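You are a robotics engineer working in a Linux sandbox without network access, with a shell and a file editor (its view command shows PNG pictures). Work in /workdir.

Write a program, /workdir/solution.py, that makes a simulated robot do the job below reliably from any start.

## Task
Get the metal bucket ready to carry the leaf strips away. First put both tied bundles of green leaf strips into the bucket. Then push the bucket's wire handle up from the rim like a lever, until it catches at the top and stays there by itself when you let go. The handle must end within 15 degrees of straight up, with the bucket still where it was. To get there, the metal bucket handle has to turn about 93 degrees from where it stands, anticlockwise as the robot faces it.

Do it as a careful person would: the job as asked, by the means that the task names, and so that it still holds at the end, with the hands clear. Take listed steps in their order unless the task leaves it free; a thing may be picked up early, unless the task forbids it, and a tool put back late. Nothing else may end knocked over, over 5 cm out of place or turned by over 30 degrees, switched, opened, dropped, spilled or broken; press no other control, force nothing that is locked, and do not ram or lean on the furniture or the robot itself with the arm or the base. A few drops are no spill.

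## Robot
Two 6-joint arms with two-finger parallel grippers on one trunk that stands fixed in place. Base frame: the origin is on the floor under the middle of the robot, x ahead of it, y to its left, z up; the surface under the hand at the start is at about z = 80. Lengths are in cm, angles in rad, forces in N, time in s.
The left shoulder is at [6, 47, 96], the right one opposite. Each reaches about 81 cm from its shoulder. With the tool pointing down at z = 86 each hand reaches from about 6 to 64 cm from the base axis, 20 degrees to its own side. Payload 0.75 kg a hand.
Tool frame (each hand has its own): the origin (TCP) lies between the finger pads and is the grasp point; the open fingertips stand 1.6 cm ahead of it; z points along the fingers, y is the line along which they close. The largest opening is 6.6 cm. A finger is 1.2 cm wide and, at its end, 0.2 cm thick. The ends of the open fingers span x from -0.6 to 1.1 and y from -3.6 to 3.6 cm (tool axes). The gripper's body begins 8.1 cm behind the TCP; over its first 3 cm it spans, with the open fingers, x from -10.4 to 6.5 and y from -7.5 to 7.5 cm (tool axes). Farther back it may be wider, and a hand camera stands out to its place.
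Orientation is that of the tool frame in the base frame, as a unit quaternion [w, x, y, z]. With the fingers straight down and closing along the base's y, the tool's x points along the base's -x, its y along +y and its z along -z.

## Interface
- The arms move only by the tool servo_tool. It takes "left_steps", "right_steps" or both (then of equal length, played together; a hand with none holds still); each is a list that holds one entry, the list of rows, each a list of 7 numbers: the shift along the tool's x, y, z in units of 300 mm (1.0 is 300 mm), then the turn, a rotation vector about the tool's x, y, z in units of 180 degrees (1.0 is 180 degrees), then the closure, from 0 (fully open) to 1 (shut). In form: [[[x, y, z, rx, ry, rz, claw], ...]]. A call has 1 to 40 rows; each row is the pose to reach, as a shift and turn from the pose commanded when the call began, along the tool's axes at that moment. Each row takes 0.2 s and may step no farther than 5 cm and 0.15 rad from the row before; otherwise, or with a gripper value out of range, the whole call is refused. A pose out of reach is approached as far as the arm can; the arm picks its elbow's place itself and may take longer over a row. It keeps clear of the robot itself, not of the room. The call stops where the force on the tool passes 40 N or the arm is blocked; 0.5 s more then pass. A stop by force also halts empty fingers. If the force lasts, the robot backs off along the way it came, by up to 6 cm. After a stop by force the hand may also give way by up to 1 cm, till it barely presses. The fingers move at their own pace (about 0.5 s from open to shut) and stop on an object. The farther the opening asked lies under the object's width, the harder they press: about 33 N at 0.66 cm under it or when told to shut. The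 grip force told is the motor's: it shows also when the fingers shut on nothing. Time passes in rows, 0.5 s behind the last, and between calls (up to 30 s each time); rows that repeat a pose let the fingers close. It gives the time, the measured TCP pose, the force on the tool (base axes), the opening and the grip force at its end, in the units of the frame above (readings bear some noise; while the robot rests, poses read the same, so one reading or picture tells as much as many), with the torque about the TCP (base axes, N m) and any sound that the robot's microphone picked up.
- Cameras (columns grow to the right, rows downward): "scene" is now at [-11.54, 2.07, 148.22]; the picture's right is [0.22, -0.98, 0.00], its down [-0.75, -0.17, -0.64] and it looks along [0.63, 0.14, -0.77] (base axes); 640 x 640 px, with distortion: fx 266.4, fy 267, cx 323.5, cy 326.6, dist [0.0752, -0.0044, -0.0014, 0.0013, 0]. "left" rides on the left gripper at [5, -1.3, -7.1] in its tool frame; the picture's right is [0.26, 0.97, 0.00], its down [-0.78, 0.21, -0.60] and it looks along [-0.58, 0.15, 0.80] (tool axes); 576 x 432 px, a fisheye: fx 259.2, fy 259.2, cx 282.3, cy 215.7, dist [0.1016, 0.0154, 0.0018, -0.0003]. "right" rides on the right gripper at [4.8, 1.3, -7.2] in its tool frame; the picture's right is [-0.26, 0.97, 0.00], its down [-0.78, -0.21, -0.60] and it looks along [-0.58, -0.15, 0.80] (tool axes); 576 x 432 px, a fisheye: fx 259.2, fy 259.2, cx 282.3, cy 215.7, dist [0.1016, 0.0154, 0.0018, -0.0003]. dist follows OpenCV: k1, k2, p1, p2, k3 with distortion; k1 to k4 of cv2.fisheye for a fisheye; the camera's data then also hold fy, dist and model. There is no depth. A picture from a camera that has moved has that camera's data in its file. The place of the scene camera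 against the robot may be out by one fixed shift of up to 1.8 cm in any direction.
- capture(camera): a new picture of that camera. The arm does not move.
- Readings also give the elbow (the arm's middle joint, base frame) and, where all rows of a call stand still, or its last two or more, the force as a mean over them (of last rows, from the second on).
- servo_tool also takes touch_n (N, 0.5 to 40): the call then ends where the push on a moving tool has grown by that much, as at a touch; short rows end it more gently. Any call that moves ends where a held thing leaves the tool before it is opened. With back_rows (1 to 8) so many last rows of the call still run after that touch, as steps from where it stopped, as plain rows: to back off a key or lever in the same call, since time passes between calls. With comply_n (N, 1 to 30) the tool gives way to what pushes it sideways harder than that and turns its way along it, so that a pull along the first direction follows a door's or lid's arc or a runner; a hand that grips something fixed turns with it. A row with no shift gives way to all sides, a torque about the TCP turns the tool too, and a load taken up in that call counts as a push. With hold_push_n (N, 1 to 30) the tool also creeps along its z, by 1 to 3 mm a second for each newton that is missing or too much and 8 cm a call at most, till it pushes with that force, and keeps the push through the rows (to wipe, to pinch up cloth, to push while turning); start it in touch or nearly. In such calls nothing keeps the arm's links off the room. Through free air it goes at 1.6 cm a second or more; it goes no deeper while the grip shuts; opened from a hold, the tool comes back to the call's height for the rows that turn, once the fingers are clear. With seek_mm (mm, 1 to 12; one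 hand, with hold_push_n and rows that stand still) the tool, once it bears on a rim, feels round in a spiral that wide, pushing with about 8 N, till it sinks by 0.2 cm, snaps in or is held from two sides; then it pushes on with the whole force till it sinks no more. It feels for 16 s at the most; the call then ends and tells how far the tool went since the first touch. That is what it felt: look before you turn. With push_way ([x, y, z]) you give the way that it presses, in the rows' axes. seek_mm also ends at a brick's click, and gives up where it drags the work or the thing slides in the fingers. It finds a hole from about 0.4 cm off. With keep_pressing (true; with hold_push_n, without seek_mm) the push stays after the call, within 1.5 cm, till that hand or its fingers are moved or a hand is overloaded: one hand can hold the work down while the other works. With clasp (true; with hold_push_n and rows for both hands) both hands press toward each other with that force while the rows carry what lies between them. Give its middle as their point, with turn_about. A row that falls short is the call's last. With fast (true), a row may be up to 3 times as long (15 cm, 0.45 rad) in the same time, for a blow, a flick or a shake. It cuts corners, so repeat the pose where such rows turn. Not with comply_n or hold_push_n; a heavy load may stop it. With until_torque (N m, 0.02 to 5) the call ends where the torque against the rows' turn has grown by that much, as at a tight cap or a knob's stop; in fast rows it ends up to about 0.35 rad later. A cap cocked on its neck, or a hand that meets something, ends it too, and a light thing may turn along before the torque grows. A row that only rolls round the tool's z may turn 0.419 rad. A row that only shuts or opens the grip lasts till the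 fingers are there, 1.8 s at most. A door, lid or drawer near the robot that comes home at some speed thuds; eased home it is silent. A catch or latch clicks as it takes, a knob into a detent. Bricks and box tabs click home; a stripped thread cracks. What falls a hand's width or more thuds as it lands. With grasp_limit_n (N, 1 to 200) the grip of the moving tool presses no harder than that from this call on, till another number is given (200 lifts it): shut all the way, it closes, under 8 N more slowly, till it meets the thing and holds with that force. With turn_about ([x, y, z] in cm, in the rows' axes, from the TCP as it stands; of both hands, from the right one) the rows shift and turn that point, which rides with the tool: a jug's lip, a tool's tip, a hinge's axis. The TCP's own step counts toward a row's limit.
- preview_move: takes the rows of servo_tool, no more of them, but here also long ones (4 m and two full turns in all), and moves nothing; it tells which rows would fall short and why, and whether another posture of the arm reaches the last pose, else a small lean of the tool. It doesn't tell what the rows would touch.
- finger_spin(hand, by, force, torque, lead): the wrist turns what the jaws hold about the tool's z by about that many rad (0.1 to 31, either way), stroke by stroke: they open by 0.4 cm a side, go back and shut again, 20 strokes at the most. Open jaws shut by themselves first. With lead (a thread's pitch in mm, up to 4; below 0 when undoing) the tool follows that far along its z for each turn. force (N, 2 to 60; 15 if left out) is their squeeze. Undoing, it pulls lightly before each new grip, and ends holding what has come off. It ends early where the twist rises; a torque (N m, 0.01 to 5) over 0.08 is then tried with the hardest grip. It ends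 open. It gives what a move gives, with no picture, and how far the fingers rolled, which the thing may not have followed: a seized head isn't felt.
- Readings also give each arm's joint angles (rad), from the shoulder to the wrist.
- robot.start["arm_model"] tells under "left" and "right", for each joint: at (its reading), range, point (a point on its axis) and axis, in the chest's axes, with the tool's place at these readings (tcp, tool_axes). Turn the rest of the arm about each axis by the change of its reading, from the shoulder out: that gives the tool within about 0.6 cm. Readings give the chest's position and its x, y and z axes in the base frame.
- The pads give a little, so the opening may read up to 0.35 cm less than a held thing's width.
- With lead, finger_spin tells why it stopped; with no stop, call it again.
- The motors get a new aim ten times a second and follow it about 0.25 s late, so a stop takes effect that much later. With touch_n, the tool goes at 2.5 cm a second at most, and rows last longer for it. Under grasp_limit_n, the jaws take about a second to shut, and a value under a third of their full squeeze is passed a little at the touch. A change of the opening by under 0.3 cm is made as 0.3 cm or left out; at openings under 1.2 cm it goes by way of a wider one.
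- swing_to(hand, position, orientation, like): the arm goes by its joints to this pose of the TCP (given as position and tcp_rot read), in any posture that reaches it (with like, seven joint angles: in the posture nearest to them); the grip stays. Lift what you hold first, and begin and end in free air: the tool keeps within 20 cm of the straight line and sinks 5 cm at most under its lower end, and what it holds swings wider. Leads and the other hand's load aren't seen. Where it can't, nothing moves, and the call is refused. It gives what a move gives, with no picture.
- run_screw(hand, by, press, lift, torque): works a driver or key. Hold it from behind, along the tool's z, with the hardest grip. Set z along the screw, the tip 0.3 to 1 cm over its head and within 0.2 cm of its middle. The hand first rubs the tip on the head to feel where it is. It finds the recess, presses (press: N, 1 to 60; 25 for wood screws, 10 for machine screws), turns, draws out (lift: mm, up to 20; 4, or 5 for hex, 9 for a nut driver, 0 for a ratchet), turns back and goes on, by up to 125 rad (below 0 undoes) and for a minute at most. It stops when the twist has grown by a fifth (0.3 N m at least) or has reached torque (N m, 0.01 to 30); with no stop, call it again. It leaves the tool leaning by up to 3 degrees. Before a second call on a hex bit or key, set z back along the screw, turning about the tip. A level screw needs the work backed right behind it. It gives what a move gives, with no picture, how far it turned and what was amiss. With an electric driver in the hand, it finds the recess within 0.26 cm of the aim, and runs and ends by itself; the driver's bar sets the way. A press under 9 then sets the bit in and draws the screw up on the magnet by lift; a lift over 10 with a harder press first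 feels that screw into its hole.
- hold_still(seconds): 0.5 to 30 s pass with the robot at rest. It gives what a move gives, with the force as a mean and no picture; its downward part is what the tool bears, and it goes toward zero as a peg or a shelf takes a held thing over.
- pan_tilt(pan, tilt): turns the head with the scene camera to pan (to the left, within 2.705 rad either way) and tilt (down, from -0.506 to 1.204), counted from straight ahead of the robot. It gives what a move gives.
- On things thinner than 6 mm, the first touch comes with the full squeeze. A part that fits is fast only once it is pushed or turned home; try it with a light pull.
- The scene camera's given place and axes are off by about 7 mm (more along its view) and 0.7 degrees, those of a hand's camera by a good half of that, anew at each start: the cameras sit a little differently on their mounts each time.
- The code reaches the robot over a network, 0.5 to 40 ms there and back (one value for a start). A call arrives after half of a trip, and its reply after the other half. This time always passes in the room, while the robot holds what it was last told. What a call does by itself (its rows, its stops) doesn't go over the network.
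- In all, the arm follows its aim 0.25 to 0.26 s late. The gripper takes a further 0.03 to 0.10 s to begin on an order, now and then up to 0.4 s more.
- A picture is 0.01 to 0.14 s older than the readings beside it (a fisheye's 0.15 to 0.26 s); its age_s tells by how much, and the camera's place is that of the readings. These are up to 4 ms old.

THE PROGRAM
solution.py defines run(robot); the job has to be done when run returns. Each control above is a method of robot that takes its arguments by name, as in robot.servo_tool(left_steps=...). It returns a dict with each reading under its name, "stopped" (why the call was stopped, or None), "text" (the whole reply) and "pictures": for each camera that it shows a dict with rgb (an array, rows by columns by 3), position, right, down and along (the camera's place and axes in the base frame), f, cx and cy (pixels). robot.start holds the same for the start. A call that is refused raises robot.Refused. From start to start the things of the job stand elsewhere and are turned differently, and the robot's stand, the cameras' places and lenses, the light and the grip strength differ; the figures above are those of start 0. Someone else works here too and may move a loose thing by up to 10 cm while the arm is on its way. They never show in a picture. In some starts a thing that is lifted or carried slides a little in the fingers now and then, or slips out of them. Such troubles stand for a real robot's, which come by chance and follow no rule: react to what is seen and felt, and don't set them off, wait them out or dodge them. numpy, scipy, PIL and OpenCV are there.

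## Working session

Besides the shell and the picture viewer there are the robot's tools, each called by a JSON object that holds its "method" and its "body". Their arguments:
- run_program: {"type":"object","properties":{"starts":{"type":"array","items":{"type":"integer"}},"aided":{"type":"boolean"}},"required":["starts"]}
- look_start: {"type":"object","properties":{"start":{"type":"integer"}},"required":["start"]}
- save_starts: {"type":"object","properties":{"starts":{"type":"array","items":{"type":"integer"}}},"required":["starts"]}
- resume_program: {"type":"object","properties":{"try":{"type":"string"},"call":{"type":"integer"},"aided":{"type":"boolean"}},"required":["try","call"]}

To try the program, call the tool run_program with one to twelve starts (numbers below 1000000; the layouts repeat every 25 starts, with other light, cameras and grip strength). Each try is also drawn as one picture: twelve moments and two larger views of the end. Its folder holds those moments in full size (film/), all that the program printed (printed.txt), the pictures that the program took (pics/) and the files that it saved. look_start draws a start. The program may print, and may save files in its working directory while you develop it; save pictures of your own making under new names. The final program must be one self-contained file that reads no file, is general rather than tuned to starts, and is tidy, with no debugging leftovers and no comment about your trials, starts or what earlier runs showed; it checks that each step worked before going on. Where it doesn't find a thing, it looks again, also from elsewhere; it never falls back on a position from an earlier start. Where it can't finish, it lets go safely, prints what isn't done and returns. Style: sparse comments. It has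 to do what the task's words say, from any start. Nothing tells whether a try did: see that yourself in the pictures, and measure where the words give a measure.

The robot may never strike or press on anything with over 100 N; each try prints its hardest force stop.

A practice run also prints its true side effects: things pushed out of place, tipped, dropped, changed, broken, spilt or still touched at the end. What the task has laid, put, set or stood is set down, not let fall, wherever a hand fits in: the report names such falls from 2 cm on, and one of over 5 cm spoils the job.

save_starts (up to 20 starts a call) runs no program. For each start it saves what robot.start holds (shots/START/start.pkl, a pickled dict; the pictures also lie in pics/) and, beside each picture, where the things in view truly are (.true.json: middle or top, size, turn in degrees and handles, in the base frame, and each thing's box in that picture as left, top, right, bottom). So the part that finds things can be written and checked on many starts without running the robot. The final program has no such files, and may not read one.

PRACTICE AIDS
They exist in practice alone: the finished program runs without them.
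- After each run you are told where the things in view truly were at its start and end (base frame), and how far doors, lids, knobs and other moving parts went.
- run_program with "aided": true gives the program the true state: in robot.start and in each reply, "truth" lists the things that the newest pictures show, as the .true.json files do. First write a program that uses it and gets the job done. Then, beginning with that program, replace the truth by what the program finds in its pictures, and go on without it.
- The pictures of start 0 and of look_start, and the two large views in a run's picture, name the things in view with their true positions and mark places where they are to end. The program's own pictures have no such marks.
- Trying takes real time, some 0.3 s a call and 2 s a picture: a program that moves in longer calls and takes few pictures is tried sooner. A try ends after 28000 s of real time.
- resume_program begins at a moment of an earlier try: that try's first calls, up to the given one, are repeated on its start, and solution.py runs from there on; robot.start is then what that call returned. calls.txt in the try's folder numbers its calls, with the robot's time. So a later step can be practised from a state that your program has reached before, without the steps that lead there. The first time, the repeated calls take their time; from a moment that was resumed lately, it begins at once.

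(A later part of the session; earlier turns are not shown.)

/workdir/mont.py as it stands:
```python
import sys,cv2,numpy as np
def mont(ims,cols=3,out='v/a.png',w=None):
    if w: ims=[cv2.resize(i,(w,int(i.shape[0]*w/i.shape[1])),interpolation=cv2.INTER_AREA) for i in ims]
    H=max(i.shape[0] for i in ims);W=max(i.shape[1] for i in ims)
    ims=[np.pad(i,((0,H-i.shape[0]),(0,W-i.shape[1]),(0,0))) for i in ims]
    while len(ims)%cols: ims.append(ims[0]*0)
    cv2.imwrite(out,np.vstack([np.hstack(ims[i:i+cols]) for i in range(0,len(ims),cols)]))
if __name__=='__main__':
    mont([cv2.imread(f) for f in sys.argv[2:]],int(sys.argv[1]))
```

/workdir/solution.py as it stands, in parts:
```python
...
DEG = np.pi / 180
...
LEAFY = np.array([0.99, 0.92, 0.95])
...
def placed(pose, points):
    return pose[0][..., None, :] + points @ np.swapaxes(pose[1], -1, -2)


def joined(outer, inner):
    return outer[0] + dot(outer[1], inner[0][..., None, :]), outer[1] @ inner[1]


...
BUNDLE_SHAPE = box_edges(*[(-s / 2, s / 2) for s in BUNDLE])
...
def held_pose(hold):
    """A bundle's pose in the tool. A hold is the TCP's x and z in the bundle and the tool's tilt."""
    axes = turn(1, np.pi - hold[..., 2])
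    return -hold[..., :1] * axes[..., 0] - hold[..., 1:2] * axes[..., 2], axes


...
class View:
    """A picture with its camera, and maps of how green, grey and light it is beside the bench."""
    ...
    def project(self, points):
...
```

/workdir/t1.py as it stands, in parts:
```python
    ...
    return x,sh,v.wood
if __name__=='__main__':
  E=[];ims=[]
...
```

```bash
cd /workdir && cat src/d_arm.py
```

```text
# ---------------------------------------------------------------- the room and the arms

class Trouble(Exception):
    pass


def crowding(gap):
    return np.exp(2 - gap) + 1e3 * (gap < 0.5)


class Room:
    """What the scene camera shows of the bench."""

    def __init__(self, robot):
        self.robot = robot
        self.wood = View(robot.start["pictures"]["scene"]).wood
        self.centre = self.trays = None
        self.bundles, self.handle = [], HANDLE_REST

    def look(self, first_head=None):
        """A new picture, set level with the bench by the bucket that it shows."""
        for head in (first_head, None, (0.0, 0.8), (0.4, 0.8), (-0.4, 0.8)):
            if head:
                self.robot.pan_tilt(pan=head[0], tilt=head[1])
            view = View(self.robot.capture(camera="scene")["pictures"]["scene"], self.wood)
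            place = find_bucket(view)
            if place is not None:
                self.centre = place * [1, 1, 0]
                view.eye -= place[2] * UP
                note("scene", place, view.info)  # DEV
                return view
        raise Trouble("the bucket is not in sight")

    def survey(self):
        view = self.look()
        self.bundles = self.bundles_in(view)
        self.trays = find_trays(view, self.centre)

    def hide_bucket(self, view):
        if (self.centre + RIM_Z * UP - view.eye) @ view.axes[:, 2] > RIM_R:
            view.cover(self.centre + np.vstack([ring(FOOT_R, BENCH_Z), ring(RIM_R, RIM_Z)]))

    def bundles_in(self, view, allowed=True):
        self.hide_bucket(view)
        return find_bundles(view, allowed & (norm(CELLS - SHOULDER["left"][:2]) < 68))

    def bucket_gap(self, points):
        r = norm((points - self.centre)[..., :2]) - FOOT_R
        z = points[..., 2] - BENCH_Z
        dr, dz = RIM_R - 0.4 - FOOT_R, RIM_Z - 0.4 - BENCH_Z
        t = np.clip((r * dr + z * dz) / (dr * dr + dz * dz), 0, 1)
        return np.hypot(r - t * dr, z - t * dz).min(-1) - 0.4

    def gap(self, points):
        """How near these points come to anything but the bare bench."""
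        x, z = points[..., 0], points[..., 2]
        cells = (points[..., :2].clip(CELLS[0, 0], CELLS[-1, -1]) - CELLS[0, 0]) / CELL
        away = sample(self.trays, cells[..., ::-1])
        local = (points - self.centre - HINGE_Z * UP) @ turn(0, self.handle)
        blocks = [(away, z - TRAY_Z - 0.3), (away + TRAY_FLARE, z - PLANT_Z), (x - DECK_X, z - DECK_Z),
                  (abs(norm(local[..., ::2]) - HANDLE_R), abs(local[..., 1]), -local[..., 2])]
        blocks += [(norm(points[..., :2] - s[:2]) - MOUNT_R, z - MOUNT_Z) for s in SHOULDER.values()]
        for middle, axes in map(lying_pose, self.bundles):
            blocks.append(np.moveaxis(abs((points - middle) @ axes) - BUNDLE / 2, -1, 0))
        gaps = [np.sqrt(sum(d.clip(0) ** 2 for d in block).min(-1)) for block in blocks]
        return np.min(gaps + [self.bucket_gap(points)], 0)


class Arm:
    """One arm. Its hand truly lies offset and skew from where it is read; pictures tell how."""

    def __init__(self, robot, room, side):
        self.robot, self.room, self.side = robot, room, side
        self.reading = robot.start
        self.aim = self.read_pose()
        self.home = self.posture()
        self.claw = 0.0
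        self.offset, self.skew, self.mount = np.zeros(3), np.eye(3), np.zeros(3)
        self.way = np.zeros(6, int)
        self.lead = np.array([[0, -1.4, 0, 0, 0, 0], [0, 0.2, 0.4, 0, 0, 0]]) * DEG
        self.wood = View(robot.start["pictures"][side]).wood
        self.find_fingers(View(robot.start["pictures"][side]))

    def read_pose(self):
        quaternion = np.roll(self.reading[self.side + "_tcp_rot"], -1)
        return np.array(self.reading[self.side + "_position"]), Rotation.from_quat(quaternion).as_matrix()

    def pose(self):
        p, axes = self.read_pose()
        return p + self.offset, axes @ self.skew

    def posture(self):
        return joints(self.side, *self.read_pose())

    def solve(self, p, axes):
        return joints(self.side, p - self.offset, axes @ self.skew.T)

    def pose_at(self, q):
        p, axes = links(self.side, q)["tool"]
        return p + self.offset, axes @ self.skew

    def opening(self):
        return self.reading[self.side + "_width"]

    def holds(self):
        return self.claw == 1 and 1.5 < self.opening() < 4.8

    def presses(self, newtons=16):
        return self.reading[self.side + "_force"][2] > newtons

    def body(self, q):
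        frames = links(self.side, joints(self.side, self.pose_at(q)[0] - self.offset, self.pose_at(q)[1]))
        return self.offset + np.concatenate([placed(frames[k], s) for k, s in LINK_SHAPES.items()], -2)

    def whole(self, q, load=NOTHING, opening=FULL_OPEN):
        front = placed(self.pose_at(q), np.vstack([finger_shape(opening), load]))
        return np.concatenate([self.body(q), front], -2)

    def clearance(self, q, load=NOTHING):
        points = self.whole(q, load)
        gap = np.minimum(self.room.gap(points), points[..., 2].min(-1) - BENCH_Z)
        if len(load):
            dangling = self.pose_at(q)[0][..., None, :] - np.outer(range(0, 15, 2), UP)
            gap = np.minimum(gap, self.room.bucket_gap(dangling))
        return np.where(joint_room(q) > -0.05, gap, 0)

    def find_fingers(self, view):
        """Learn from the fingers' outline how the camera sits on its mount."""
        p, axes = self.read_pose()
        outline = finger_outline(self.opening())
        shift, share = view.fit(lambda eye: outline, lambda x: (p - x @ axes.T, axes),
                                np.zeros(3), 0.45, 10)
        note(self.side, "mount", shift, share)  # DEV
        if share > 0.6:
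            self.mount = shift

    def look(self):
        view = View(self.robot.capture(camera=self.side)["pictures"][self.side], self.wood)
        p, axes = self.read_pose()
        view.eye, view.axes = joined(self.pose(), ((view.eye - p) @ axes + self.mount, axes.T @ view.axes))
        fingers = placed(self.pose(), finger_shape(self.opening()))
        view.cover(fingers[0::2])
        view.cover(fingers[1::2])
        return view

    def align(self, outline_from):
        """Correct the hand's pose by where its camera sees the bucket."""
        view, tcp = self.look(), self.pose()[0]

        def pose_of(x):
            back = from_vec(-x[..., 3:])
            return tcp + dot(back, (self.room.centre - tcp - x[..., :3])[..., None, :]), back

        x, share = view.fit(outline_from, pose_of, np.zeros(6), [1.3, 1.3, 0.8] + [2.5 * DEG] * 3, 24)
        note(self.side, "align", x[:3], x[3:] / DEG, share, view=view)  # DEV
        if share < 0.5:
            return False
        axes = self.read_pose()[1]
        self.offset = self.offset + x[:3]
        self.skew = axes.T @ from_vec(x[3:]) @ axes @ self.skew
        return True

    def play(self, positions, axes, last_claw=None, **options):
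        claws = np.full(len(positions), self.claw)
        if last_claw is not None:
            claws[(len(claws) + 1) // 2:] = last_claw
        for first in range(0, len(positions), 40):
            p, m, claw = (a[first:first + 40] for a in (positions, axes, claws))
            rows = np.c_[(p - self.aim[0]) @ self.aim[1] / 30, to_vec(self.aim[1].T @ m) / np.pi, claw]
            try:
                self.reading = self.robot.servo_tool(**{self.side + "_steps": [rows.tolist()]}, **options)
            except self.robot.Refused as refusal:
                raise Trouble(refusal)
            if self.reading["stopped"] or norm(self.read_pose()[0] - p[-1]) > 8:
                self.aim = self.read_pose()
                raise Trouble(self.reading["stopped"] or "a pose was not reached")
            self.aim, self.claw = (p[-1], m[-1]), claw[-1]

    def grip(self, claw):
        self.claw = claw
        self.play(np.array([self.aim[0]] * 2), np.array([self.aim[1]] * 2), grasp_limit_n=GRIP_FORCE)

    def led(self, rows):
        """Poses to ask for, leading each joint by what it has been trailing the way it goes."""
        aim, aims = joints(self.side, *self.aim), []
        for before, row in zip(rows, rows[1:]):
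            self.way = np.where(abs(row - before) > 5e-4, row > before, self.way)
            goal = row + self.lead[self.way, range(6)]
            p, axes = links(self.side, np.array([aim, goal]))["tool"]
            parts = int(max(norm(p[1] - p[0]) / 4.5, norm(to_vec(axes[0].T @ axes[1])) / 0.135)) + 1
            aims.extend(np.linspace(aim, goal, parts + 1)[1:])
            aim = goal
        return links(self.side, np.array(aims))["tool"]

    def follow(self, postures, pace=2.4, learn=True, last_claw=None, start=None):
        """Go through these postures by about pace cm a row."""
        path = np.vstack([self.posture() if start is None else start, postures])
        fine = np.vstack([path[:1]] + [np.linspace(a, b, 21)[1:] for a, b in zip(path, path[1:])])
        p, axes = links(self.side, fine)["tool"]
        turns = norm(to_vec(np.swapaxes(axes[:-1], 1, 2) @ axes[1:]))
        efforts = [norm(np.diff(p, axis=0)) / pace, turns / 0.1, abs(np.diff(fine, axis=0)).max(1) / 0.15]
        done = np.r_[0, np.cumsum(np.max(efforts, 0) + 1e-9)]
        speeds = np.r_[0, 0.5, np.ones(int(done[-1])), 0.6, 0.3]
        times = np.cumsum(speeds) / speeds.sum() * done[-1]
        try:
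            self.play(*self.led(np.stack([np.interp(times, done, joint) for joint in fine.T], -1)), last_claw)
        except Trouble:
            # The stretched arm's friction can read as a push, so it goes on while it gains ground.
            reached = norm(p[:-1] - self.read_pose()[0]).argmin()
            if stretch(self.posture()) == 0 or norm(p[reached] - p[0]) < 0.4:
                raise
            return self.follow(path[reached // 20 + 1:], min(pace, 1.2), learn, last_claw)
        trace(self, path[-1])  # DEV
        if learn and not self.presses():
            self.lead[self.way, range(6)] += 0.8 * (path[-1] - self.posture()).clip(-DEG, DEG)
            self.lead = self.lead.clip(-3.5 * DEG, 3.5 * DEG)

    def slide(self, p, axes, pace=2.4, within=None):
        """Go straight to a pose, then close in on it till the readings are within that much."""
        start, shares = self.pose(), np.linspace(0, 1, 6)[1:, None]
        self.follow(self.solve(start[0] + shares * (p - start[0]),
                               from_vec(shares * to_vec(axes @ start[1].T)) @ start[1]), pace)
        for _ in range(3 if within else 0):
            if (abs(self.pose()[0] - p) < within).all() or self.presses():
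                break
            self.follow(self.solve(p, axes))

    def place(self, q, point):
        return placed(self.pose_at(q), point[None])[..., 0, :]

    def bend(self, q, point, wanted):
        """Postures near q that bring a point of the tool to the wanted places."""
        for _ in range(4):
            now = self.place(q, point)
            slopes = (self.place(q[..., None, :] + 0.01 * np.eye(6), point) - now[..., None, :]) / 0.01
            pull = np.linalg.solve(np.swapaxes(slopes, -1, -2) @ slopes + 60 * np.eye(3),
                                   (wanted - now)[..., None])
            q = (q + (slopes @ pull)[..., 0]).clip(JOINT_LOW, JOINT_HIGH)
        return q

    def route(self, goal, load=NOTHING):
        """Postures up to the goal, in an arc that keeps a load over the bench."""
        start, middle = self.posture(), load.sum(0) / max(len(load), 1)
        ends = self.place(np.array([start, goal]), middle)
        t = np.linspace(0, 1, 26)[:, None]
        bulges = 6.75 * t * (1 - t) * np.c_[1 - t, t]
        rng = np.random.default_rng(0)
        for count, spread in ((1, 0.0), (120, 0.7), (400, 1.2)):
            noise = spread * rng.uniform(0.3, 1.3, (count, 1, 1)) * rng.normal(size=(count, 2, 9))
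            paths = self.bend(np.linspace(start, goal, 26) + bulges @ noise[..., 3:] * 0.2 * (1 + abs(goal - start)),
                              middle, np.linspace(*ends, 26) + bulges @ (noise[..., :3] + spread * UP) * [4, 8, 7])
            paths[:, 0], paths[:, -1] = start, goal
            gaps = np.array([self.clearance(q, load) for q in np.swapaxes(paths, 0, 1)]).T
            places = self.place(paths, middle)
            needed = np.minimum(gaps[0, 0] + 0.15 * norm(places - ends[0]),
                                gaps[0, -1] + 0.15 * norm(places - ends[1])).clip(0, 4.5) - 0.5
            lack = (needed - gaps).clip(0).max(1)
            stray = (abs(places[..., 0] - ends[:, 0].mean()) - np.ptp(ends[:, 0]) / 2).max(1)
            best = (norm(np.diff(paths, axis=1)).sum(1) + 0.15 * stray + 5 * lack).argmin()
            if lack[best] < 0.2:
                break
        note(self.side, "travel", count, "lack", lack[best], "gap", gaps[best].min())  # DEV
        if lack[best] > 2 or gaps[0, -1] < 0.3:
            raise Trouble("there is no clear way for the arm")
        return paths[best, 1:]

    def travel(self, goal, load=NOTHING):
        self.follow(self.route(goal, load))

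    def park(self):
        if norm(self.posture() - self.home) > 0.2:
            self.claw = 0.0
            self.travel(self.home)
```

```bash
cd /workdir && cat src/e_task.py
```

```text
# ---------------------------------------------------------------- the bundles

Plan = collections.namedtuple("Plan", "end hold lean shift", defaults=[None])


def load_of(hold):
    return placed(held_pose(hold), BUNDLE_SHAPE)


class Loader:
    """Puts the bundles into the bucket.

    The hand does not fit down to the bucket's floor. So it holds a bundle by one end and stands
    it on the other, where it will lean against the far wall.
    """

    def __init__(self, arm):
        self.arm, self.room = arm, arm.room
        self.laid = self.slipped_in = self.misses = 0
        self.hold = None
        self.sighted = self.offset = self.end_holds = self.hold_costs = self.cost_allowed = None

    def outward(self, spot):
        return bearing(spot - self.arm.offset - SHOULDER[self.arm.side])

    def hover(self, spot, out, height, pitch, roll=0.0):
        """Go over a spot, as near to this pose as the arm can."""
        arm, azimuth = self.arm, self.outward(spot)
        back, rise, swing = grid(range(0, 14, 2), [-2, 0, 2, 4], np.arange(0, 35, 5) * DEG)
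        p = spot + np.outer(out - back, heading(azimuth)) + np.outer(RIM_Z + height + rise, UP)
        q = arm.solve(p, tool_axes(azimuth, pitch + swing, roll))
        cost = crowding(arm.clearance(q) - 3) + 0.1 * (back + abs(rise)) + 2 * swing + 3 * stretch(q)
        arm.travel(q[(cost + 1e3 * (joint_room(q) < 0.08)).argmin()])

    def sight_bucket(self):
        """Set the hand right against the bucket, and work out which holds fit into it."""
        for out, height in ((-7, 11), (-12, 12), (-3, 14)):
            self.hover(self.room.centre, out, height, 20 * DEG)
            if self.arm.align(lip_outline):
                break
        else:
            raise Trouble("the hand camera does not find the bucket's rim")
        self.sighted, self.offset = self.room.centre, self.arm.offset
        holds = np.stack(grid([END_GRASP, END_GRASP + 0.3], GRASP_RISE, np.arange(25, 41, 5) * DEG), -1)
        costs = np.array([self.way_in(hold)[1] for hold in holds])
        note("holds", costs)  # DEV
        self.cost_allowed = 1.2 * costs.min() + 5
        costs = 0.4 * (costs - costs.min()) + 1.5 * (holds[:, 0] - END_GRASP)
        self.end_holds, self.hold_costs = holds[costs < 1.6], costs[costs < 1.6]

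    def work_at_bench(self):
        """The hand's error in height, as found at the bucket, does not hold in other postures."""
        self.arm.offset = self.offset * [1, 1, 0]

    def way_in(self, hold, passed=0, roll=0.0):
        """Postures that bring the held bundle's foot through the levels ahead, and their cost."""
        arm, room, side = self.arm, self.room, (-1) ** self.laid
        azimuth = self.outward(room.centre) + side * FAN
        out, pitch = grid(np.r_[-10:0, 0:8:0.5], np.r_[10:50:2, 50:80:5] * DEG)
        changes = 0.02 * ((out[:, None] - out) ** 2 + ((pitch[:, None] - pitch) / (5 * DEG)) ** 2)
        axes, slope = tool_axes(azimuth, pitch, -side * roll), hold[2] + pitch
        hanging = load_of(hold) @ np.swapaxes(axes, 1, 2)
        heel = hanging[range(len(out)), hanging[..., 2].argmin(1)]
        base = placed((room.centre, turn(2, azimuth)), np.c_[out, np.full(len(out), side * ASIDE), -heel[:, 2]])
        # Too flat or too far from the wall, it would slide down.
        reach = FOOT_R - out - heel @ heading(azimuth)
        unsteady = (0.2 * abs(reach - 4.5) + 0.3 * (reach - 6).clip(0, 3)
                    + 2 * abs(slope - 78 * DEG) + 15 * (abs(slope - 78 * DEG) - 10 * DEG).clip(0))
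        total = 20 * norm(arm.solve(base + LEVELS[passed - 1] * UP, axes) - arm.posture()) * (passed > 0)
        layers = []
        for foot in LEVELS[passed:]:
            q, load = arm.solve(base + foot * UP, axes), (base + foot * UP)[:, None] + hanging
            wall = np.interp(foot, [FLOOR_Z, RIM_Z + 2], [FOOT_R + 2, RIM_R], right=np.inf)
            usable = (joint_room(q) > 0) & (norm((load - room.centre)[..., :2]).max(1) < wall)
            gap = np.zeros(len(q))
            gap[usable] = room.bucket_gap(arm.whole(q[usable], load_of(hold), RELEASE_OPENING))
            options = total[:, None] + changes * (1 + 10 * (foot < FLOOR_Z))
            total = options.min(0) + 3 / gap.clip(0.05) ** 2 + 0.5 * (0.25 - joint_room(q)).clip(0) + 2 * stretch(q)
            layers.append((q, gap, options.argmin(0)))
        state = last = (total + 8 * unsteady).argmin()
        path, gap = [], np.inf
        for q, gaps, previous in layers[::-1]:
            path, gap, state = [q[state]] + path, min(gap, gaps[state]), previous[state]
        self.info = np.r_[gap, out[last], pitch[last] / DEG, slope[last] / DEG, reach[last], path[-1][2]]  # DEV
        return np.array(path), 3 / max(gap, 0.1) + 5 * max(1.2 - gap, 0) + unsteady[last]

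    def grasp_costs(self, bundles, holds, leans, opening=FULL_OPEN):
        p, axes = grasp_pose(bundles, holds, leans)
        q = np.array([self.arm.solve(p + rise * UP, axes) for rise in (0, HOVER / 2, HOVER)])
        room = joint_room(q).min(0)
        gap, usable = np.zeros(len(p)), room > 0.02
        if usable.any():
            body = self.arm.body(q[:, usable])
            fingers = self.room.gap(placed(self.arm.pose_at(q[:, usable]), finger_shape(opening)))
            gap[usable] = np.min([self.room.gap(body), 1.4 * fingers,
                                  body[..., 2].min(-1) - BENCH_Z + 0.5], (0, 1))
        return 2 * crowding(gap) + 12 * (1.3 - gap).clip(0) + 2 * (0.15 - room).clip(0) + 20 * leans ** 2

    def grasps(self, bundle):
        """Plans to grip a bundle, and their costs. Holds that do not fit the bucket need a regrip."""
        others = np.stack(grid(np.linspace(-1, 1, 5) * END_GRASP, GRASP_RISE,
                               np.arange(-30, 31, 15) * DEG), -1)
        holds = np.vstack([self.end_holds, others])
        extra = np.r_[self.hold_costs, 2.5 + 0.1 * abs(others[:, 0] - 1) + abs(others[:, 2] - 15 * DEG)]
        ends, which, leans = grid([0, np.pi], range(len(holds)), LEANS)
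        costs = self.grasp_costs(bundle + np.outer(ends, UP), holds[which], leans) + extra[which]
        return list(map(Plan, ends, holds[which], leans)), costs

    def plans(self, bundle):
        """The grasps and, for a bundle that is hemmed in, the drags that free it."""
        plans, costs = self.grasps(bundle)
        hemmed_in = costs.min() > 4
        ends, tilts, leans = grid(np.arange(0, 360, 45) * DEG, np.arange(-15, 46, 15) * DEG, LEANS[::2])
        holds = np.stack(np.broadcast_arrays(0, BUNDLE[2] / 2 + TIP - 0.3, tilts), -1)
        for way in np.arange(0, 360, 45) * DEG:
            shift, cost = DRAG * heading(way), np.full(len(holds), np.inf)
            after, pressed = bundle + shift, bundle - TRAIL * shift + np.outer(ends, UP)
            if hemmed_in and after[0] > self.room.centre[0] - 5:
                cost = (sum(self.grasp_costs(b, holds, leans, 0.0) for b in (pressed, pressed + shift))
                        + 1.5 + np.sin(way - bundle[2]) ** 2 + abs(tilts - 10 * DEG) + self.grasps(after)[1].min()
                        + crowding(self.room.gap(placed(lying_pose(after), BUNDLE_SHAPE))))
            plans += [Plan(*press, shift) for press in zip(ends, holds, leans)]
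            costs = np.r_[costs, cost]
        return plans, costs

    def measure(self, view, bundle, spread):
        """The bundle's place from close by, or None if it does not lie about there."""
        tcp = self.arm.pose()[0]

        def pose_of(x):
            middle, axes = lying_pose(x[..., :3])
            hand_error = tcp + x[..., 5:6] * UP, from_vec(x[..., 3:6] * [1, 1, 0])
            return joined(hand_error, (middle - tcp, axes * (LEAFY + x[..., None, 6:] * [0, 1, 0])))

        x, share = view.fit(bundle_outline, pose_of, np.r_[bundle, 0, 0, 0, 0],
                            [spread, spread, 5 * DEG, DEG, DEG, 0.3, 0.06], 20, 5)
        note("measure", x[:2], x[2:5] / DEG, x[5:], share, view=view)  # DEV
        return x[:3] if share > 0.63 else None

    def pick(self, bundle):
        """Take a bundle up, planning anew where things lie otherwise when seen from close by."""
        arm, room = self.arm, self.room
        self.work_at_bench()
        room.bundles = others = [b for b in room.bundles if b is not bundle]
        for attempt in range(8):
            plans, costs = self.plans(bundle)
            choice = costs.argmin()
            end, hold, lean, shift = plans[choice]
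            note("grasp", costs[choice], bundle[:2], (bundle[2] + end) / DEG, hold[0], hold[2] / DEG, lean / DEG, 0 if shift is None else shift)  # DEV
            if costs[choice] > 50:
                raise Trouble("a bundle lies where the hand cannot take it")
            p, axes = grasp_pose(bundle + end * UP, hold, lean)
            arm.claw, room.bundles = 0.0, others + [bundle]
            arm.travel(arm.solve(p + HOVER * UP, axes))
            view, room.bundles = arm.look(), others
            room.trays = refine_trays(view, room.trays)
            seen = self.measure(view, bundle, 1.2)
            LOG[-1]["trays"] = room.trays  # DEV
            if seen is None:
                bundle = self.find_again(bundle)
                continue
            moved, bundle = (abs(seen - bundle) > [2, 2, 10 * DEG]).any(), seen
            costs = self.plans(bundle)[1]
            if moved or costs[choice] > min(costs.min() + 3 * (1 + attempt), 50):
                continue
            if shift is not None:
                self.drag(bundle + end * UP, hold, lean, shift)
            elif self.close_on(bundle + end * UP, hold, lean):
                return
            bundle = self.find_again(bundle)
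        raise Trouble("a bundle could not be gripped")

    def find_again(self, bundle):
        near = norm(CELLS - bundle[:2]) < 14
        for other in self.room.bundles:
            near &= norm(CELLS - other[:2]) > 3.5
        found = self.room.bundles_in(self.arm.look(), near)
        if not found:
            raise Trouble("a bundle was not where it had been")
        return found[0]

    def drag(self, bundle, hold, lean, shift):
        """Draw a bundle aside, the shut fingertips pressing behind its middle lest it roll over."""
        arm = self.arm
        p, axes = grasp_pose(bundle - TRAIL * shift, hold, lean)
        arm.grip(1.0)
        try:
            arm.slide(p + UP, axes, pace=1.5, within=0.4)
            for low in p - np.outer(np.linspace(0.4, 2.0, 5), UP):
                arm.follow(arm.solve(low, axes), learn=False)
                if arm.pose()[0][2] > low[2] + 0.6:
                    arm.follow(arm.solve(low + shift, axes), pace=0.7, learn=False, start=arm.solve(low, axes))
                    break
            note("shove", view=arm.look())  # DEV
        finally:
            arm.slide(arm.pose()[0] + HOVER * UP, axes, pace=1.5)
        arm.grip(0.0)

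    def close_on(self, bundle, hold, lean):
        """Go down, grip if the bundle is still between the fingers, and come up again."""
        arm = self.arm
        p, axes = grasp_pose(bundle, hold, lean)
        try:
            for rise in (3.5, 0.0, 0.0):
                arm.slide(p + rise * UP, axes, pace=1.5, within=0.4 + 0.05 * rise)
                seen = self.measure(arm.look(), bundle, 0.6)
                if seen is None:
                    return False
                along, across, _ = abs((grasp_pose(seen, hold, lean)[0] - p) @ turn(2, bundle[2]))
                if along > 2.5 or across > 1.1 + 0.1 * rise:
                    return False
                bundle = seen
                p, axes = grasp_pose(bundle, hold, lean)
                if rise == 0 and max(along, across) < 0.7:
                    break
            if arm.presses(11) and arm.pose()[0][2] > p[2] + 0.2:
                arm.slide(arm.pose()[0] + 0.3 * UP, axes)
            middle, frame = lying_pose(bundle)
            self.hold = np.r_[((arm.pose()[0] - middle) @ frame)[::2], hold[2]]
            arm.grip(1.0)
            if not arm.holds():
                arm.grip(0.0)
        finally:
            arm.slide(arm.pose()[0] * [1, 1, 0] + (p[2] + HOVER) * UP, axes, pace=1.5)
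        return arm.holds()

    def check_hold(self):
        """See how the bundle sits in the fingers now."""
        arm = self.arm
        tcp = arm.pose()[0]
        over_bucket = norm((tcp - self.room.centre)[:2]) < RIM_R
        if not arm.holds():
            self.slipped_in += over_bucket
            raise Trouble("a bundle slipped out of the fingers")
        view = arm.look()
        before = self.hold  # DEV
        self.hold = find_hold(view, arm.pose(), self.hold, self.laid and over_bucket and tcp[2] < RIM_Z + 8)
        note("hold", before / [1, 1, DEG], self.hold / [1, 1, DEG], self.arm.opening(), view=view)  # DEV
        LOG[-1]["hold"] = (self.arm.pose(), before)  # DEV

    def set_down(self):
        """Lay the held bundle on a free part of the bench, where it can be taken by its end."""
        arm, load = self.arm, load_of(self.hold)
        self.work_at_bench()
        along, _, tilt = self.hold
        if tilt > np.pi / 2:
            along, tilt = -along, tilt - np.pi
        flat = np.array([along, GRASP_RISE, np.clip(tilt, -35 * DEG, 35 * DEG)])
        x, y, yaw = grid([-4, -1, 2], range(24, 57, 4), np.arange(0, 360, 20) * DEG)
        spots = self.room.centre + np.c_[x, y, yaw]
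        retake = [self.grasp_costs(spots + end * UP, self.end_holds[self.hold_costs.argmin()], 0.0)
                  for end in (0, np.pi)]
        cost = (self.grasp_costs(spots, flat, 0.0) + 2 * np.min(retake, 0)
                + crowding(self.room.gap(placed(lying_pose(spots), BUNDLE_SHAPE)) - 2)
                + 0.3 * norm(arm.solve(*grasp_pose(spots, flat)) - arm.posture()))
        p, axes = grasp_pose(spots[cost.argmin()], flat)
        note("set down", cost.min(), spots[cost.argmin()] / [1, 1, DEG])  # DEV
        touch = p + (BENCH_Z - placed((p, axes), load)[:, 2].min()) * UP
        arm.travel(arm.solve(touch + HOVER * UP, axes), load)
        try:
            arm.slide(touch + 1.5 * UP, axes, pace=1.5)
            low = arm.solve(p + 0.3 * UP, axes)
            arm.follow(low, pace=1.0, learn=False)
            self.release(low, FULL_OPEN)
        finally:
            arm.slide(touch + HOVER * UP, axes)

    def release(self, posture, opening):
        """Open while pressing on a little, so that the ground bears the bundle."""
        p, axes = self.arm.pose_at(posture)
        note("touch", self.arm.pose()[0] - p, view=self.arm.look())  # DEV
        self.arm.follow(self.arm.solve(p - 0.3 * UP, axes), learn=False,
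                        last_claw=1 - opening / FULL_OPEN, start=posture)
        note("after", view=self.arm.look())  # DEV

    def feel_ground(self, posture):
        """Sink till the hand is held up or the bundle swings. Gives the posture and the lag in height."""
        arm, tilt, start = self.arm, self.hold[2], self.arm.posture()
        p, axes = arm.pose_at(posture)
        steps = arm.solve(p - np.outer(np.arange(5) * 0.6, UP), axes)
        for posture, deeper in zip(steps, steps[1:]):
            arm.follow(posture, pace=0.8, learn=False, start=start)
            self.check_hold()
            start, lag = posture, (arm.pose()[0] - arm.pose_at(posture)[0])[2]
            if (lag > 0.5 or abs(self.hold[2] - tilt) > 5 * DEG
                    or self.room.bucket_gap(arm.whole(deeper, NOTHING, RELEASE_OPENING)) < 0.3):
                break
        return posture, lag

    def stand(self):
        """Stand the bundle on the floor; where it meets the other one, roll its foot aside."""
        arm, posture = self.arm, None
        for roll in (0, 10 * DEG, 20 * DEG):
            (above, pressed), cost = self.way_in(self.hold, len(LEVELS) - 2, roll)
            note("rest", cost, self.info)  # DEV
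            if cost > 1.3 * self.cost_allowed:
                break
            arm.follow(above, pace=1.0, learn=posture is None)
            posture, lag = self.feel_ground(pressed)
            if lag < 0.7 * BUNDLE[2]:
                break
        if posture is None:
            raise Trouble("a bundle shifted in the fingers")
        try:
            self.release(posture, RELEASE_OPENING)
        finally:
            self.laid += not arm.holds()

    def carry(self, path, legs, pace):
        """Follow a path, watching that the bundle as it is held still clears the bucket."""
        for leg in np.array_split(np.arange(len(path)), legs):
            ahead = placed(self.arm.pose_at(path[leg[0]:]), load_of(self.hold))
            if self.room.bucket_gap(ahead).min() < 0.5:
                raise Trouble("a bundle shifted in the fingers")
            self.arm.follow(path[leg], pace)
            self.check_hold()

    def deliver(self):
        """Bring the held bundle into the bucket; leave off where the way has to be planned anew."""
        arm, room = self.arm, self.room
        arm.offset = self.offset
        self.check_hold()
        path, cost = self.way_in(self.hold)
        note("way in", cost, self.info)  # DEV
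        if cost > self.cost_allowed:
            self.cost_allowed *= 1.15
            self.set_down()
            return
        planned, centre = load_of(self.hold), room.centre
        legs = 1 + int(norm(arm.pose_at(path[0])[0] - arm.pose()[0]) / 20)
        self.carry(arm.route(path[0], planned), legs, 2.4)
        room.look()
        if norm(load_of(self.hold) - planned).max() > 3 or norm(room.centre - centre) > 0.5:
            return
        self.carry(path[1:-1], 3, 1.6)
        self.stand()

    def leave_bucket(self):
        """Swing the whole arm up from the shoulder; its arc keeps off the wall and the rim."""
        arm, tcp = self.arm, self.arm.pose()[0]
        rise = RIM_Z + HOVER + 12 * arm.holds() - tcp[2]
        if self.sighted is not None and norm((tcp - self.sighted)[:2]) < RIM_R and rise > 2:
            # With the elbow turning the same way, the joints' friction does not read as a push.
            swing = 0.9 * rise / norm(tcp - SHOULDER[arm.side])
            arm.follow(arm.posture() - [[0, 0.2 * swing, 0.02, 0, 0, 0], [0, swing, 0.045, 0, 0, 0]], pace=2.0)

    def count_inside(self):
        """Look down into the bucket. Bundles laid one on the other show as one."""
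        self.arm.claw = 0.0
        self.hover(self.room.centre, 1, 8, 30 * DEG, -160 * DEG)
        view = self.arm.look()
        green, _, _, shown = from_above(view, FLOOR_Z + BUNDLE[2])
        spots = CELLS[(green * shown > 0.45) & (norm(CELLS - self.room.centre[:2]) < FOOT_R + 2)]
        note("inside", len(spots) * CELL ** 2, cv2.minAreaRect(spots.astype(np.float32))[1] if len(spots) else 0, shown[norm(CELLS - self.room.centre[:2]) < FOOT_R].mean(), view=view)  # DEV
        if len(spots) * CELL ** 2 < BUNDLE[1] * BUNDLE[2]:
            return 0
        width = min(cv2.minAreaRect(spots.astype(np.float32))[1])
        return max(self.laid, 1 + (width > 2 * BUNDLE[1]))

    def search(self):
        """Look over the bench with the hand's camera."""
        arm, room = self.arm, self.room
        for x, y in ((10, 18), (-6, 24), (-6, 45)):
            self.hover(room.centre + [x, y, 0], 0, 8, 0.0)
            room.bundles = room.bundles_in(arm.look())
            if room.bundles:
                return True
        return False

    def step(self):
        """Take the job one bundle further; tell whether both are in the bucket."""
        arm, room = self.arm, self.room
        self.leave_bucket()
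        if not arm.holds():
            arm.park()
            room.survey()
            note("bundles", *[b / [1, 1, DEG] for b in room.bundles])  # DEV
            if self.sighted is None or norm(room.centre - self.sighted) > 1.5:
                self.sight_bucket()
            if self.laid >= 2 or not room.bundles:
                self.laid = self.count_inside()
                if self.laid >= 2:
                    return True
            if not room.bundles and not self.search():
                if self.laid and self.slipped_in:
                    return True
                raise Trouble("a bundle cannot be found")
            farthest_first = sorted(room.bundles, key=lambda b: -norm(b[:2] - room.centre[:2]))
            self.misses += 1
            self.pick(farthest_first[(self.misses - 1) % len(farthest_first)])
            self.misses = 0
        self.deliver()
        return False

    def let_go(self):
        self.leave_bucket()
        if self.arm.holds():
            self.set_down()
        self.arm.park()
        return True


# ---------------------------------------------------------------- the handle

def push_handle(arm, bite, goal):
    """Bring the shut fingertips under the handle's crown and push it round to the goal angle."""
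    room, start, side = arm.room, abs(arm.room.handle), np.sign(arm.room.handle)
    short_of_crown = 10 * DEG
    out = heading(-side * (np.pi / 2 + short_of_crown))

    def tip_at(r, z, pitch=68 * DEG):
        axes = tool_axes(bearing(-out), pitch, np.pi)
        return room.centre + r * out + z * UP - axes @ [FINGER_TOP, 0, TIP], axes

    def under(angle, depth):
        axes = tool_axes(bearing(-out), np.interp(angle / DEG, [0, 50], [55, 72]) * DEG, np.pi)
        wire = room.centre + HINGE_Z * UP + turn(0, side * angle) @ handle_arc(-short_of_crown)
        return wire - axes @ [FINGER_TOP + WIRE + FINGER_SLOPE * depth, 0, TIP - depth], axes

    def outline(eye):
        return np.vstack([lip_outline(eye), wire_outline(eye, room.handle)])

    arm.claw = 1.0
    for r, z in ((RIM_R + 6, RIM_Z + 3), (RIM_R + 8, RIM_Z + 6)):
        arm.travel(arm.solve(*tip_at(r, z, 80 * DEG)))
        if arm.align(outline):
            break
    else:
        raise Trouble("the hand camera does not find the bucket's rim")
    try:
        if start > 80 * DEG:
            # The wire stands out from the rim by less than a centimetre.
            r, low = RIM_R + 0.15 - bite, HINGE_Z - 3.5
            arm.slide(*tip_at(HANDLE_R + 2.5, low))
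            for z in (low, HINGE_Z - 1.5, RIM_Z - 1.8, RIM_Z + 0.5):
                arm.slide(*tip_at(r, z), pace=0.8, within=[1.0, 0.12, 0.4])
            arm.slide(*tip_at(r - 0.5, RIM_Z + 1.6), pace=0.6, within=[1.0, 0.3, 0.3])
            note("tip", view=arm.look())  # DEV
            start, depth = 70 * DEG, 0.8
        else:
            start, depth = start + 10 * DEG, 2.0
            p, axes = under(start, depth)
            arm.travel(arm.solve(p - 5 * axes[:, 2], axes))
            arm.slide(p, axes, pace=1.0)
        # Fingers that slide on under the wire while it is still low would drag the bucket along.
        angles, depths = np.linspace(start, goal, 11), depth + (2.0 - depth) * np.linspace(0, 1, 11) ** 1.5
        poses = list(map(under, angles, depths))
        arm.follow([arm.solve(*pose) for pose in poses[:4]], pace=0.8)  # DEV
        arm.follow([arm.solve(*pose) for pose in poses[4:7]], pace=0.8)  # DEV
        poses = poses[7:]  # DEV
        arm.follow([arm.solve(*pose) for pose in poses[:-1]], pace=0.8)
        arm.slide(*poses[-1], pace=0.4, within=[1.0, 0.3, 0.3])
        note("top", view=arm.look())  # DEV
    finally:
        p, axes = arm.pose()
        arm.slide(p + 2 * out - 2 * axes[:, 2], axes, pace=1.0)
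        arm.slide(p + 4 * out - 8 * axes[:, 2], axes)
    room.handle = 0.0


class Lifter:
    """Pushes the handle up, and again if it does not stay."""

    def __init__(self, room, arms):
        self.room, self.arms, self.pushes = room, arms, 0

    def angle(self):
        for arm in self.arms.values():
            arm.park()
        for head in (None, (0.2, 0.7), (-0.2, 0.7)):
            view = self.room.look(head)
            angle = find_handle(view, self.room.centre)
            note("handle", view.info)  # DEV
            if angle is not None:
                return angle
        raise Trouble("the handle is not in sight")

    def stands(self):
        return abs(self.angle()) < 14 * DEG

    def step(self):
        angle = self.room.handle = self.angle()
        if abs(angle) < 9 * DEG:
            return True
        retries = min(self.pushes, 3)
        self.pushes += 1
        push_handle(self.arms["right" if angle > 0 else "left"], 0.25 * retries, (2 - 2 * retries) * DEG)
        return False


def persist(step, tries):
    for _ in range(tries):
        try:
            if step():
                return True
        except Trouble as trouble:
            print("Setback:", trouble)
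    return False


def run(robot):
    room = Room(robot)
    arms = {side: Arm(robot, room, side) for side in SHOULDER}
    loader, lifter = Loader(arms["left"]), Lifter(room, arms)
    if not persist(loader.step, 18):
        persist(loader.let_go, 3)
        print("Not done: the bundles are not both in the bucket, and the handle has not been raised.")
    elif persist(lifter.step, 6) or persist(lifter.stands, 2):
        print("Done: both bundles are in the bucket and its handle stands upright.")
    else:
        print("Not done: both bundles are in the bucket, but its handle does not stand upright.")
```

```bash
cd /workdir && cat src/z_dev.py build.sh t31.py dz.py tr.py show.py
```

```text
import pickle
LOG, LINES = [], []
np.set_printoptions(precision=2, suppress=True, linewidth=200)
def fmt(a):
    return a if isinstance(a, str) else str(np.round(np.array(a, float), 2).tolist()).replace(' ', '')
def truth():
    T = next((o['truth'] for o in LOG[::-1] if 'truth' in o), [])
    return ' '.join('%s%s' % ({'bundle': 'b', 'bucket': 'K', 'handle': 'H'}[t['name'][-6:]], fmt(t['now'] if 'now' in t else t['centre'] + [t['yaw'], t['tilt'], t['foot_top_z'][0]])) for t in T if t['name'][-6:] in ('bundle', 'bucket', 'handle'))
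def note(*a, view=None):
    LINES.append('%d ' % (len(LOG) - 1) + ' '.join(map(fmt, a)) + ('  T: ' + truth() if view is not None else ''))
    if view is not None and LOG: LOG[-1]['view'] = (a[0] if a[0] not in SHOULDER else a[1], view.eye, view.axes, view.wood, getattr(view, 'debug', None), view.shown > .5)
def trace(arm, q):
    LINES.append('  . %d t%s %s goal %s err %s q %s lead %s F %s' % (len(LOG) - 1, arm.reading.get('time'), arm.side[0], fmt(arm.pose_at(q)[0].round(1)), fmt(arm.pose()[0] - arm.pose_at(q)[0]), fmt(((arm.posture() - q) / DEG).round(1)), fmt((arm.lead[:, 1] / DEG).round(1)), fmt(arm.reading[arm.side + '_force'])))
class Spy:
    def __init__(s, r): s.r = r; s.start = r.start; s.Refused = r.Refused; LOG.append(dict(r.start))
    def __getattr__(s, n):
        def f(**k):
            o = getattr(s.r, n)(**k); LOG.append(dict(o))
            if n == 'servo_tool':
                extra = [l for l in o['text'].split('\n') if l and not l.startswith(('left_', 'right_', 'chest', 'head', 'time')) and 'allow' not in l and 'stops so far' not in l]
                if extra: note('!!', *extra)
            return o
        return f
_run = run
def run(robot):
    global print
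    import builtins
    print = lambda *a: (builtins.print(*a), note('PRINT', *map(str, a)))
    try: _run(Spy(robot))
    finally:
        open('trace.txt', 'w').write('\n'.join(LINES) + '\n'); pickle.dump(LOG, open('log.pkl', 'wb'))
#!/bin/bash
cd /workdir
if [ "$1" = final ]; then cat src/a_geo.py src/b_vision.py src/c_find.py src/d_arm.py src/e_task.py | grep -v '# DEV$' > solution.py
else cat src/a_geo.py src/b_vision.py src/c_find.py src/d_arm.py src/e_task.py src/z_dev.py > solution.py; fi
python -m py_compile solution.py; wc -l solution.py
exec(open('solution.py').read()+open('dev.py').read())
C=[]
for d in sorted(glob.glob('runs/0*')):
    if int(d[5:8])<16: continue
    try: T=open(d+'/trace.txt').read().split('\n')
    except: continue
    L=None
    for l in T:
        w=l.split()
        if len(w)>3 and w[1]=='hold':
            b,a=np.array(eval(w[2])),np.array(eval(w[3]))
            odd=abs(a[0]-b[0])>0.9 or abs(a[0])>7.3 or abs(a[2]-b[2])>8
            if odd or hash((d,w[0]))%12==0:
                L=L or pickle.load(open(d+'/log.pkl','rb'));o=L[int(w[0])]
                C.append((d[5:],int(w[0]),b,a,o['pictures']['left'],o['view'],o['hold'],odd))
pickle.dump(C,open('holds.pkl','wb'));print(len(C))
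ims=[]
for d,i,b,a,pic,v,h,odd in C:
    if odd and (abs(a[0]-b[0])>0.9 ):
        print(d,i,b,a)
        if len(ims)<24:
            V=View(pic,v[3]);im=np.ascontiguousarray(pic['rgb'][:330,170:410,::-1]);cv2.putText(im,d[1:3]+'_'+d[9:]+' %d'%i,(2,20),0,.6,(0,255,255),2)
            ims+=[im,cv2.applyColorMap((V.maps[:330,170:410,0]*255).astype(np.uint8),cv2.COLORMAP_JET)]
ims+=[ims[0]*0]*(-len(ims)%8)
cv2.imwrite('v/a.png',np.vstack([np.hstack(ims[i:i+8]) for i in range(0,len(ims),8)]))
exec(open('solution.py').read()+open('dev.py').read())
for d in sorted(glob.glob('runs/'+sys.argv[1]+'*')):
    L=pickle.load(open(d+'/log.pkl','rb'));s=d[14:];T=open(d+'/trace.txt').read().split('\n');K0=np.array(named(L[0],'bucket')[0]['centre'])*[1,1,0]
    R=turn(2,bearing(K0-SHOULDER['left']));rest=None
    for l in T:
        w=l.split()
        if len(w)<2: continue
        if w[1]=='rest': rest=eval(w[3]);n=0
        if w[1]=='hold' and rest: n+=1
        if w[1]=='touch' and rest:
            i=int(w[0]);p=np.array(next(o for o in L[i::-1] if 'left_position' in o)['left_position'])
            t=min(named(L[i],'bundle'),key=lambda t:norm(t['centre']-p+5*UP))
            K=norm((np.array(named(L[i+2],'bucket')[0]['centre'])-K0)[:2])
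            s+=' | g%.1f s%d r%.1f n%d e%.1f i%d f%.1f K%.1f ->'%(rest[0],rest[3],rest[4],n,eval(w[2])[2],t['tilt'],t['foot_top_z'][0],K);rest=None
            for t in named(L[i+2],'bundle'): s+=' %s i%d'%(fmt(((t['centre']-K0)@R).round(1)),t['tilt'])
        if w[1]=='inside':
            s+=' || in %s %s'%(w[2],w[3])+''.join(' i%d'%t['tilt'] for t in named(L[int(w[0])],'bundle'))
    print(s)
import sys,re,glob
for d in sorted(glob.glob('runs/'+sys.argv[1]+'*'),key=lambda s:int(s.split('start')[1])):
    print('==',d);seen=set()
    for l in open(d+'/trace.txt'):
        l=l.rstrip()
        if '  T: ' in l:
            a,b=l.split('  T: ');new=[t for t in b.split() if t not in seen];keep=re.search(sys.argv[2],a) if len(sys.argv)>2 else True
            if keep: seen|=set(new)
            l=a+' | '+' '.join(new).replace('.0,',',')
        else: keep=re.search(sys.argv[2],l) if len(sys.argv)>2 else not l.startswith('  .') and ' travel' not in l
        if keep: print(l[:210])
exec(open('solution.py').read()+open('dev.py').read())
L=pickle.load(open(glob.glob('runs/'+sys.argv[1]+'*')[0]+'/log.pkl','rb'));ims=[]
for i in map(int,sys.argv[2:]):
    o=L[i];pic=list(o['pictures'].values())[0];v=View(pic,(0,0));tag=''
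    if 'view' in o:
        tag,v.eye,v.axes,w,dbg,sh=o['view']
        if dbg: v.debug=dbg
    im=draw(v,1);cv2.putText(im,f'{i} {tag}',(5,20),0,.7,(0,255,255),2);ims.append(im)
mont(ims,3 if len(ims)>4 else 2)
```

```bash
cd /workdir && cat dev.py && ./build.sh && python - <<'E'
import pickle,numpy as np
C=pickle.load(open('holds.pkl','rb'))
print(len(C), sum(c[7] for c in C))
for d,i,b,a,pic,v,h,odd in C:
    if odd: print(d,i,b,a)
E
```

```text
import pickle,json,sys,glob,time
from mont import mont
import numpy as np
np.set_printoptions(precision=2,suppress=True,linewidth=220,sign=' ',floatmode='fixed')
def quat_R(q): return Rotation.from_quat([q[1],q[2],q[3],q[0]]).as_matrix()
def shot(n):
    d=pickle.load(open(f'shots/{n}/start.pkl','rb'));T={}
    for c in ('scene','left','right'):
        for t in json.load(open(f'shots/{n}/pics/000_{c}.true.json'))['things']: T[t['name'],tuple(t.get('centre',()))]=t
    d['truth']=list(T.values());return d
def named(o,n): return [t for t in o['truth'] if t['name'].endswith(n)]
def draw(v,k=2,pts=(),im=None):
    if im is None: im=cv2.resize(v.lens['rgb'][...,::-1],None,fx=k,fy=k,interpolation=cv2.INTER_CUBIC)
    if hasattr(v,'debug'):
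        p,n,e,pose=v.debug
        for u in e: cv2.circle(im,tuple(((u+.5)*k).astype(int)),1,(0,255,0),-1)
        for u in v.project(placed(pose,p)): cv2.circle(im,tuple(((u+.5)*k).astype(int)),1,(0,0,255),-1)
    if len(pts):
        for u in v.project(np.array(pts)): cv2.circle(im,tuple(((u+.5)*k).astype(int)),1,(255,255,0),-1)
    return im
1298 solution.py
103 45
016_start4 18 [ 6.21  1.13 35.  ] [ 6.38  1.6  43.93]
016_start4 20 [ 6.38  1.6  43.93] [ 6.08  1.27 16.48]
016_start4 22 [ 6.08  1.27 16.48] [ 6.34  1.81 43.82]
017_start111 17 [ 5.51  1.09 31.7 ] [ 7.13  0.71 64.18]
017_start114 12 [ 0.04  1.   15.  ] [-1.39  2.16 13.54]
017_start114 29 [ 5.94  0.9  40.  ] [ 6.25  1.59 54.15]
017_start114 42 [ 6.96  2.21 53.79] [ 7.41  2.18 54.11]
017_start117 14 [ 5.99  1.52 31.89] [ 3.56  1.57 18.63]
017_start117 16 [ 3.56  1.57 18.63] [ 5.78  1.82 28.79]
017_start118 14 [ 6.2   0.91 35.97] [ 6.31  0.88 45.11]
026_start204 18 [ 5.86  0.99 30.  ] [ 5.91  1.22 45.34]
026_start211 12 [ 5.85  1.19 35.  ] [ 6.65  1.22 56.27]
026_start239 60 [ 1.03  0.9  15.  ] [-0.08  1.77 12.04]
027_start204 52 [ 5.75  0.94 30.  ] [ 6.12  1.   55.54]
027_start204 56 [ 6.13  0.97 56.11] [ 8.38  0.87 59.68]
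027_start204 58 [ 8.38  0.87 59.68] [ 6.3   0.93 55.78]
027_start214 12 [ 0.32  0.86 15.  ] [-1.2   2.05 13.59]
027_start214 57 [ 5.94  0.87 35.  ] [ 6.05  1.75 43.51]
028_start214 46 [ 5.89  0.94 35.  ] [ 6.28  2.32 53.48]
028_start214 48 [ 6.28  2.32 53.48] [ 9.59  2.03 59.64]
028_start214 50 [ 9.59  2.03 59.64] [ 6.44  2.14 54.86]
028_start223 12 [ 5.84  1.03 20.  ] [ 6.02  1.02 30.12]
028_start223 42 [ 6.3   1.09 25.2 ] [ 9.03  1.16 73.42]
028_start223 44 [ 9.03  1.16 73.42] [ 8.92  1.49 65.24]
028_start223 46 [ 8.92  1.49 65.24] [ 8.82  1.47 64.85]
028_start223 48 [ 8.82  1.47 64.85] [ 8.65  1.33 64.58]
028_start239 14 [ 0.63  0.62 15.  ] [-0.88  1.78  3.25]
028_start239 61 [ 5.93  1.21 35.  ] [ 6.37  1.95 55.08]
028_start239 63 [ 6.37  1.95 55.08] [ 9.49  1.78 60.38]
028_start239 65 [ 9.49  1.78 60.38] [ 6.39  1.86 55.71]
029_start139 12 [ 0.33  0.78 15.  ] [-0.58  1.36 13.76]
029_start204 44 [ 5.83  1.24 26.84] [ 5.9   1.23 37.52]
029_start204 55 [ 6.62  1.13 38.07] [ 8.93  1.18 38.29]
029_start204 57 [ 8.93  1.18 38.29] [ 8.91  1.16 39.19]
029_start204 59 [ 8.91  1.16 39.19] [ 8.87  1.19 39.1 ]
029_start214 57 [ 5.8   0.73 35.  ] [ 5.86  1.25 43.61]
029_start214 59 [ 5.86  1.25 43.61] [ 8.15  1.34 46.93]
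029_start214 61 [ 8.15  1.34 46.93] [ 5.96  1.35 46.87]
029_start39 12 [ 0.04  0.86 15.  ] [-1.22  1.32 11.83]
029_start89 17 [-0.11  0.89 15.  ] [-1.17  1.27 12.16]
029_start89 64 [ 6.23  0.99 35.  ] [ 6.89  1.33 59.01]
029_start89 66 [ 6.89  1.33 59.01] [10.02  1.18 62.93]
029_start89 68 [10.02  1.18 62.93] [ 6.83  1.32 57.92]
030_start139 12 [ 0.39  0.81 15.  ] [-0.66  1.43 12.73]
030_start139 62 [ 5.93  0.9  35.  ] [ 6.18  1.33 44.99]
```

```bash
cd /workdir && cat > t32.py <<'E'
exec(open('solution.py').read()+open('dev.py').read())
C=pickle.load(open('holds.pkl','rb'))
def mk(c):
    d,i,b,a,pic,v,h,odd=c
    V=View(pic,v[3]);V.eye,V.axes=v[1],v[2];V.shown=v[5].astype(np.float32);return V
if __name__=='__main__':
  sel=[('017_start117',14),('027_start204',56),('028_start214',48),('028_start223',42),('028_start223',46),('028_start239',63),('029_start204',55),('029_start89',66)]
  ims=[]
  for c in C:
    if (c[0],c[1]) in sel:
        V=mk(c);im=np.ascontiguousarray(c[4]['rgb'][...,::-1]).copy()
        im=cv2.convertScaleAbs(im,alpha=1.5)
        for h,col in ((c[2],(255,0,0)),(c[3],(0,0,255))):
            px=V.project(placed(joined(c[6][0],held_pose(h*[1,1,DEG])),BUNDLE_SHAPE*LEAFY))
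            cv2.polylines(im,[cv2.convexHull(px.astype(np.int32))],True,col,1)
        im=np.ascontiguousarray(im[:400,120:460]);cv2.putText(im,c[0]+' %d'%c[1],(2,20),0,.6,(0,255,255),2)
        ims.append(im)
  cv2.imwrite('v/a.png',np.vstack([np.hstack(ims[:4]),np.hstack(ims[4:8])]))
E
python t32.py
```

```text
(no output)
```

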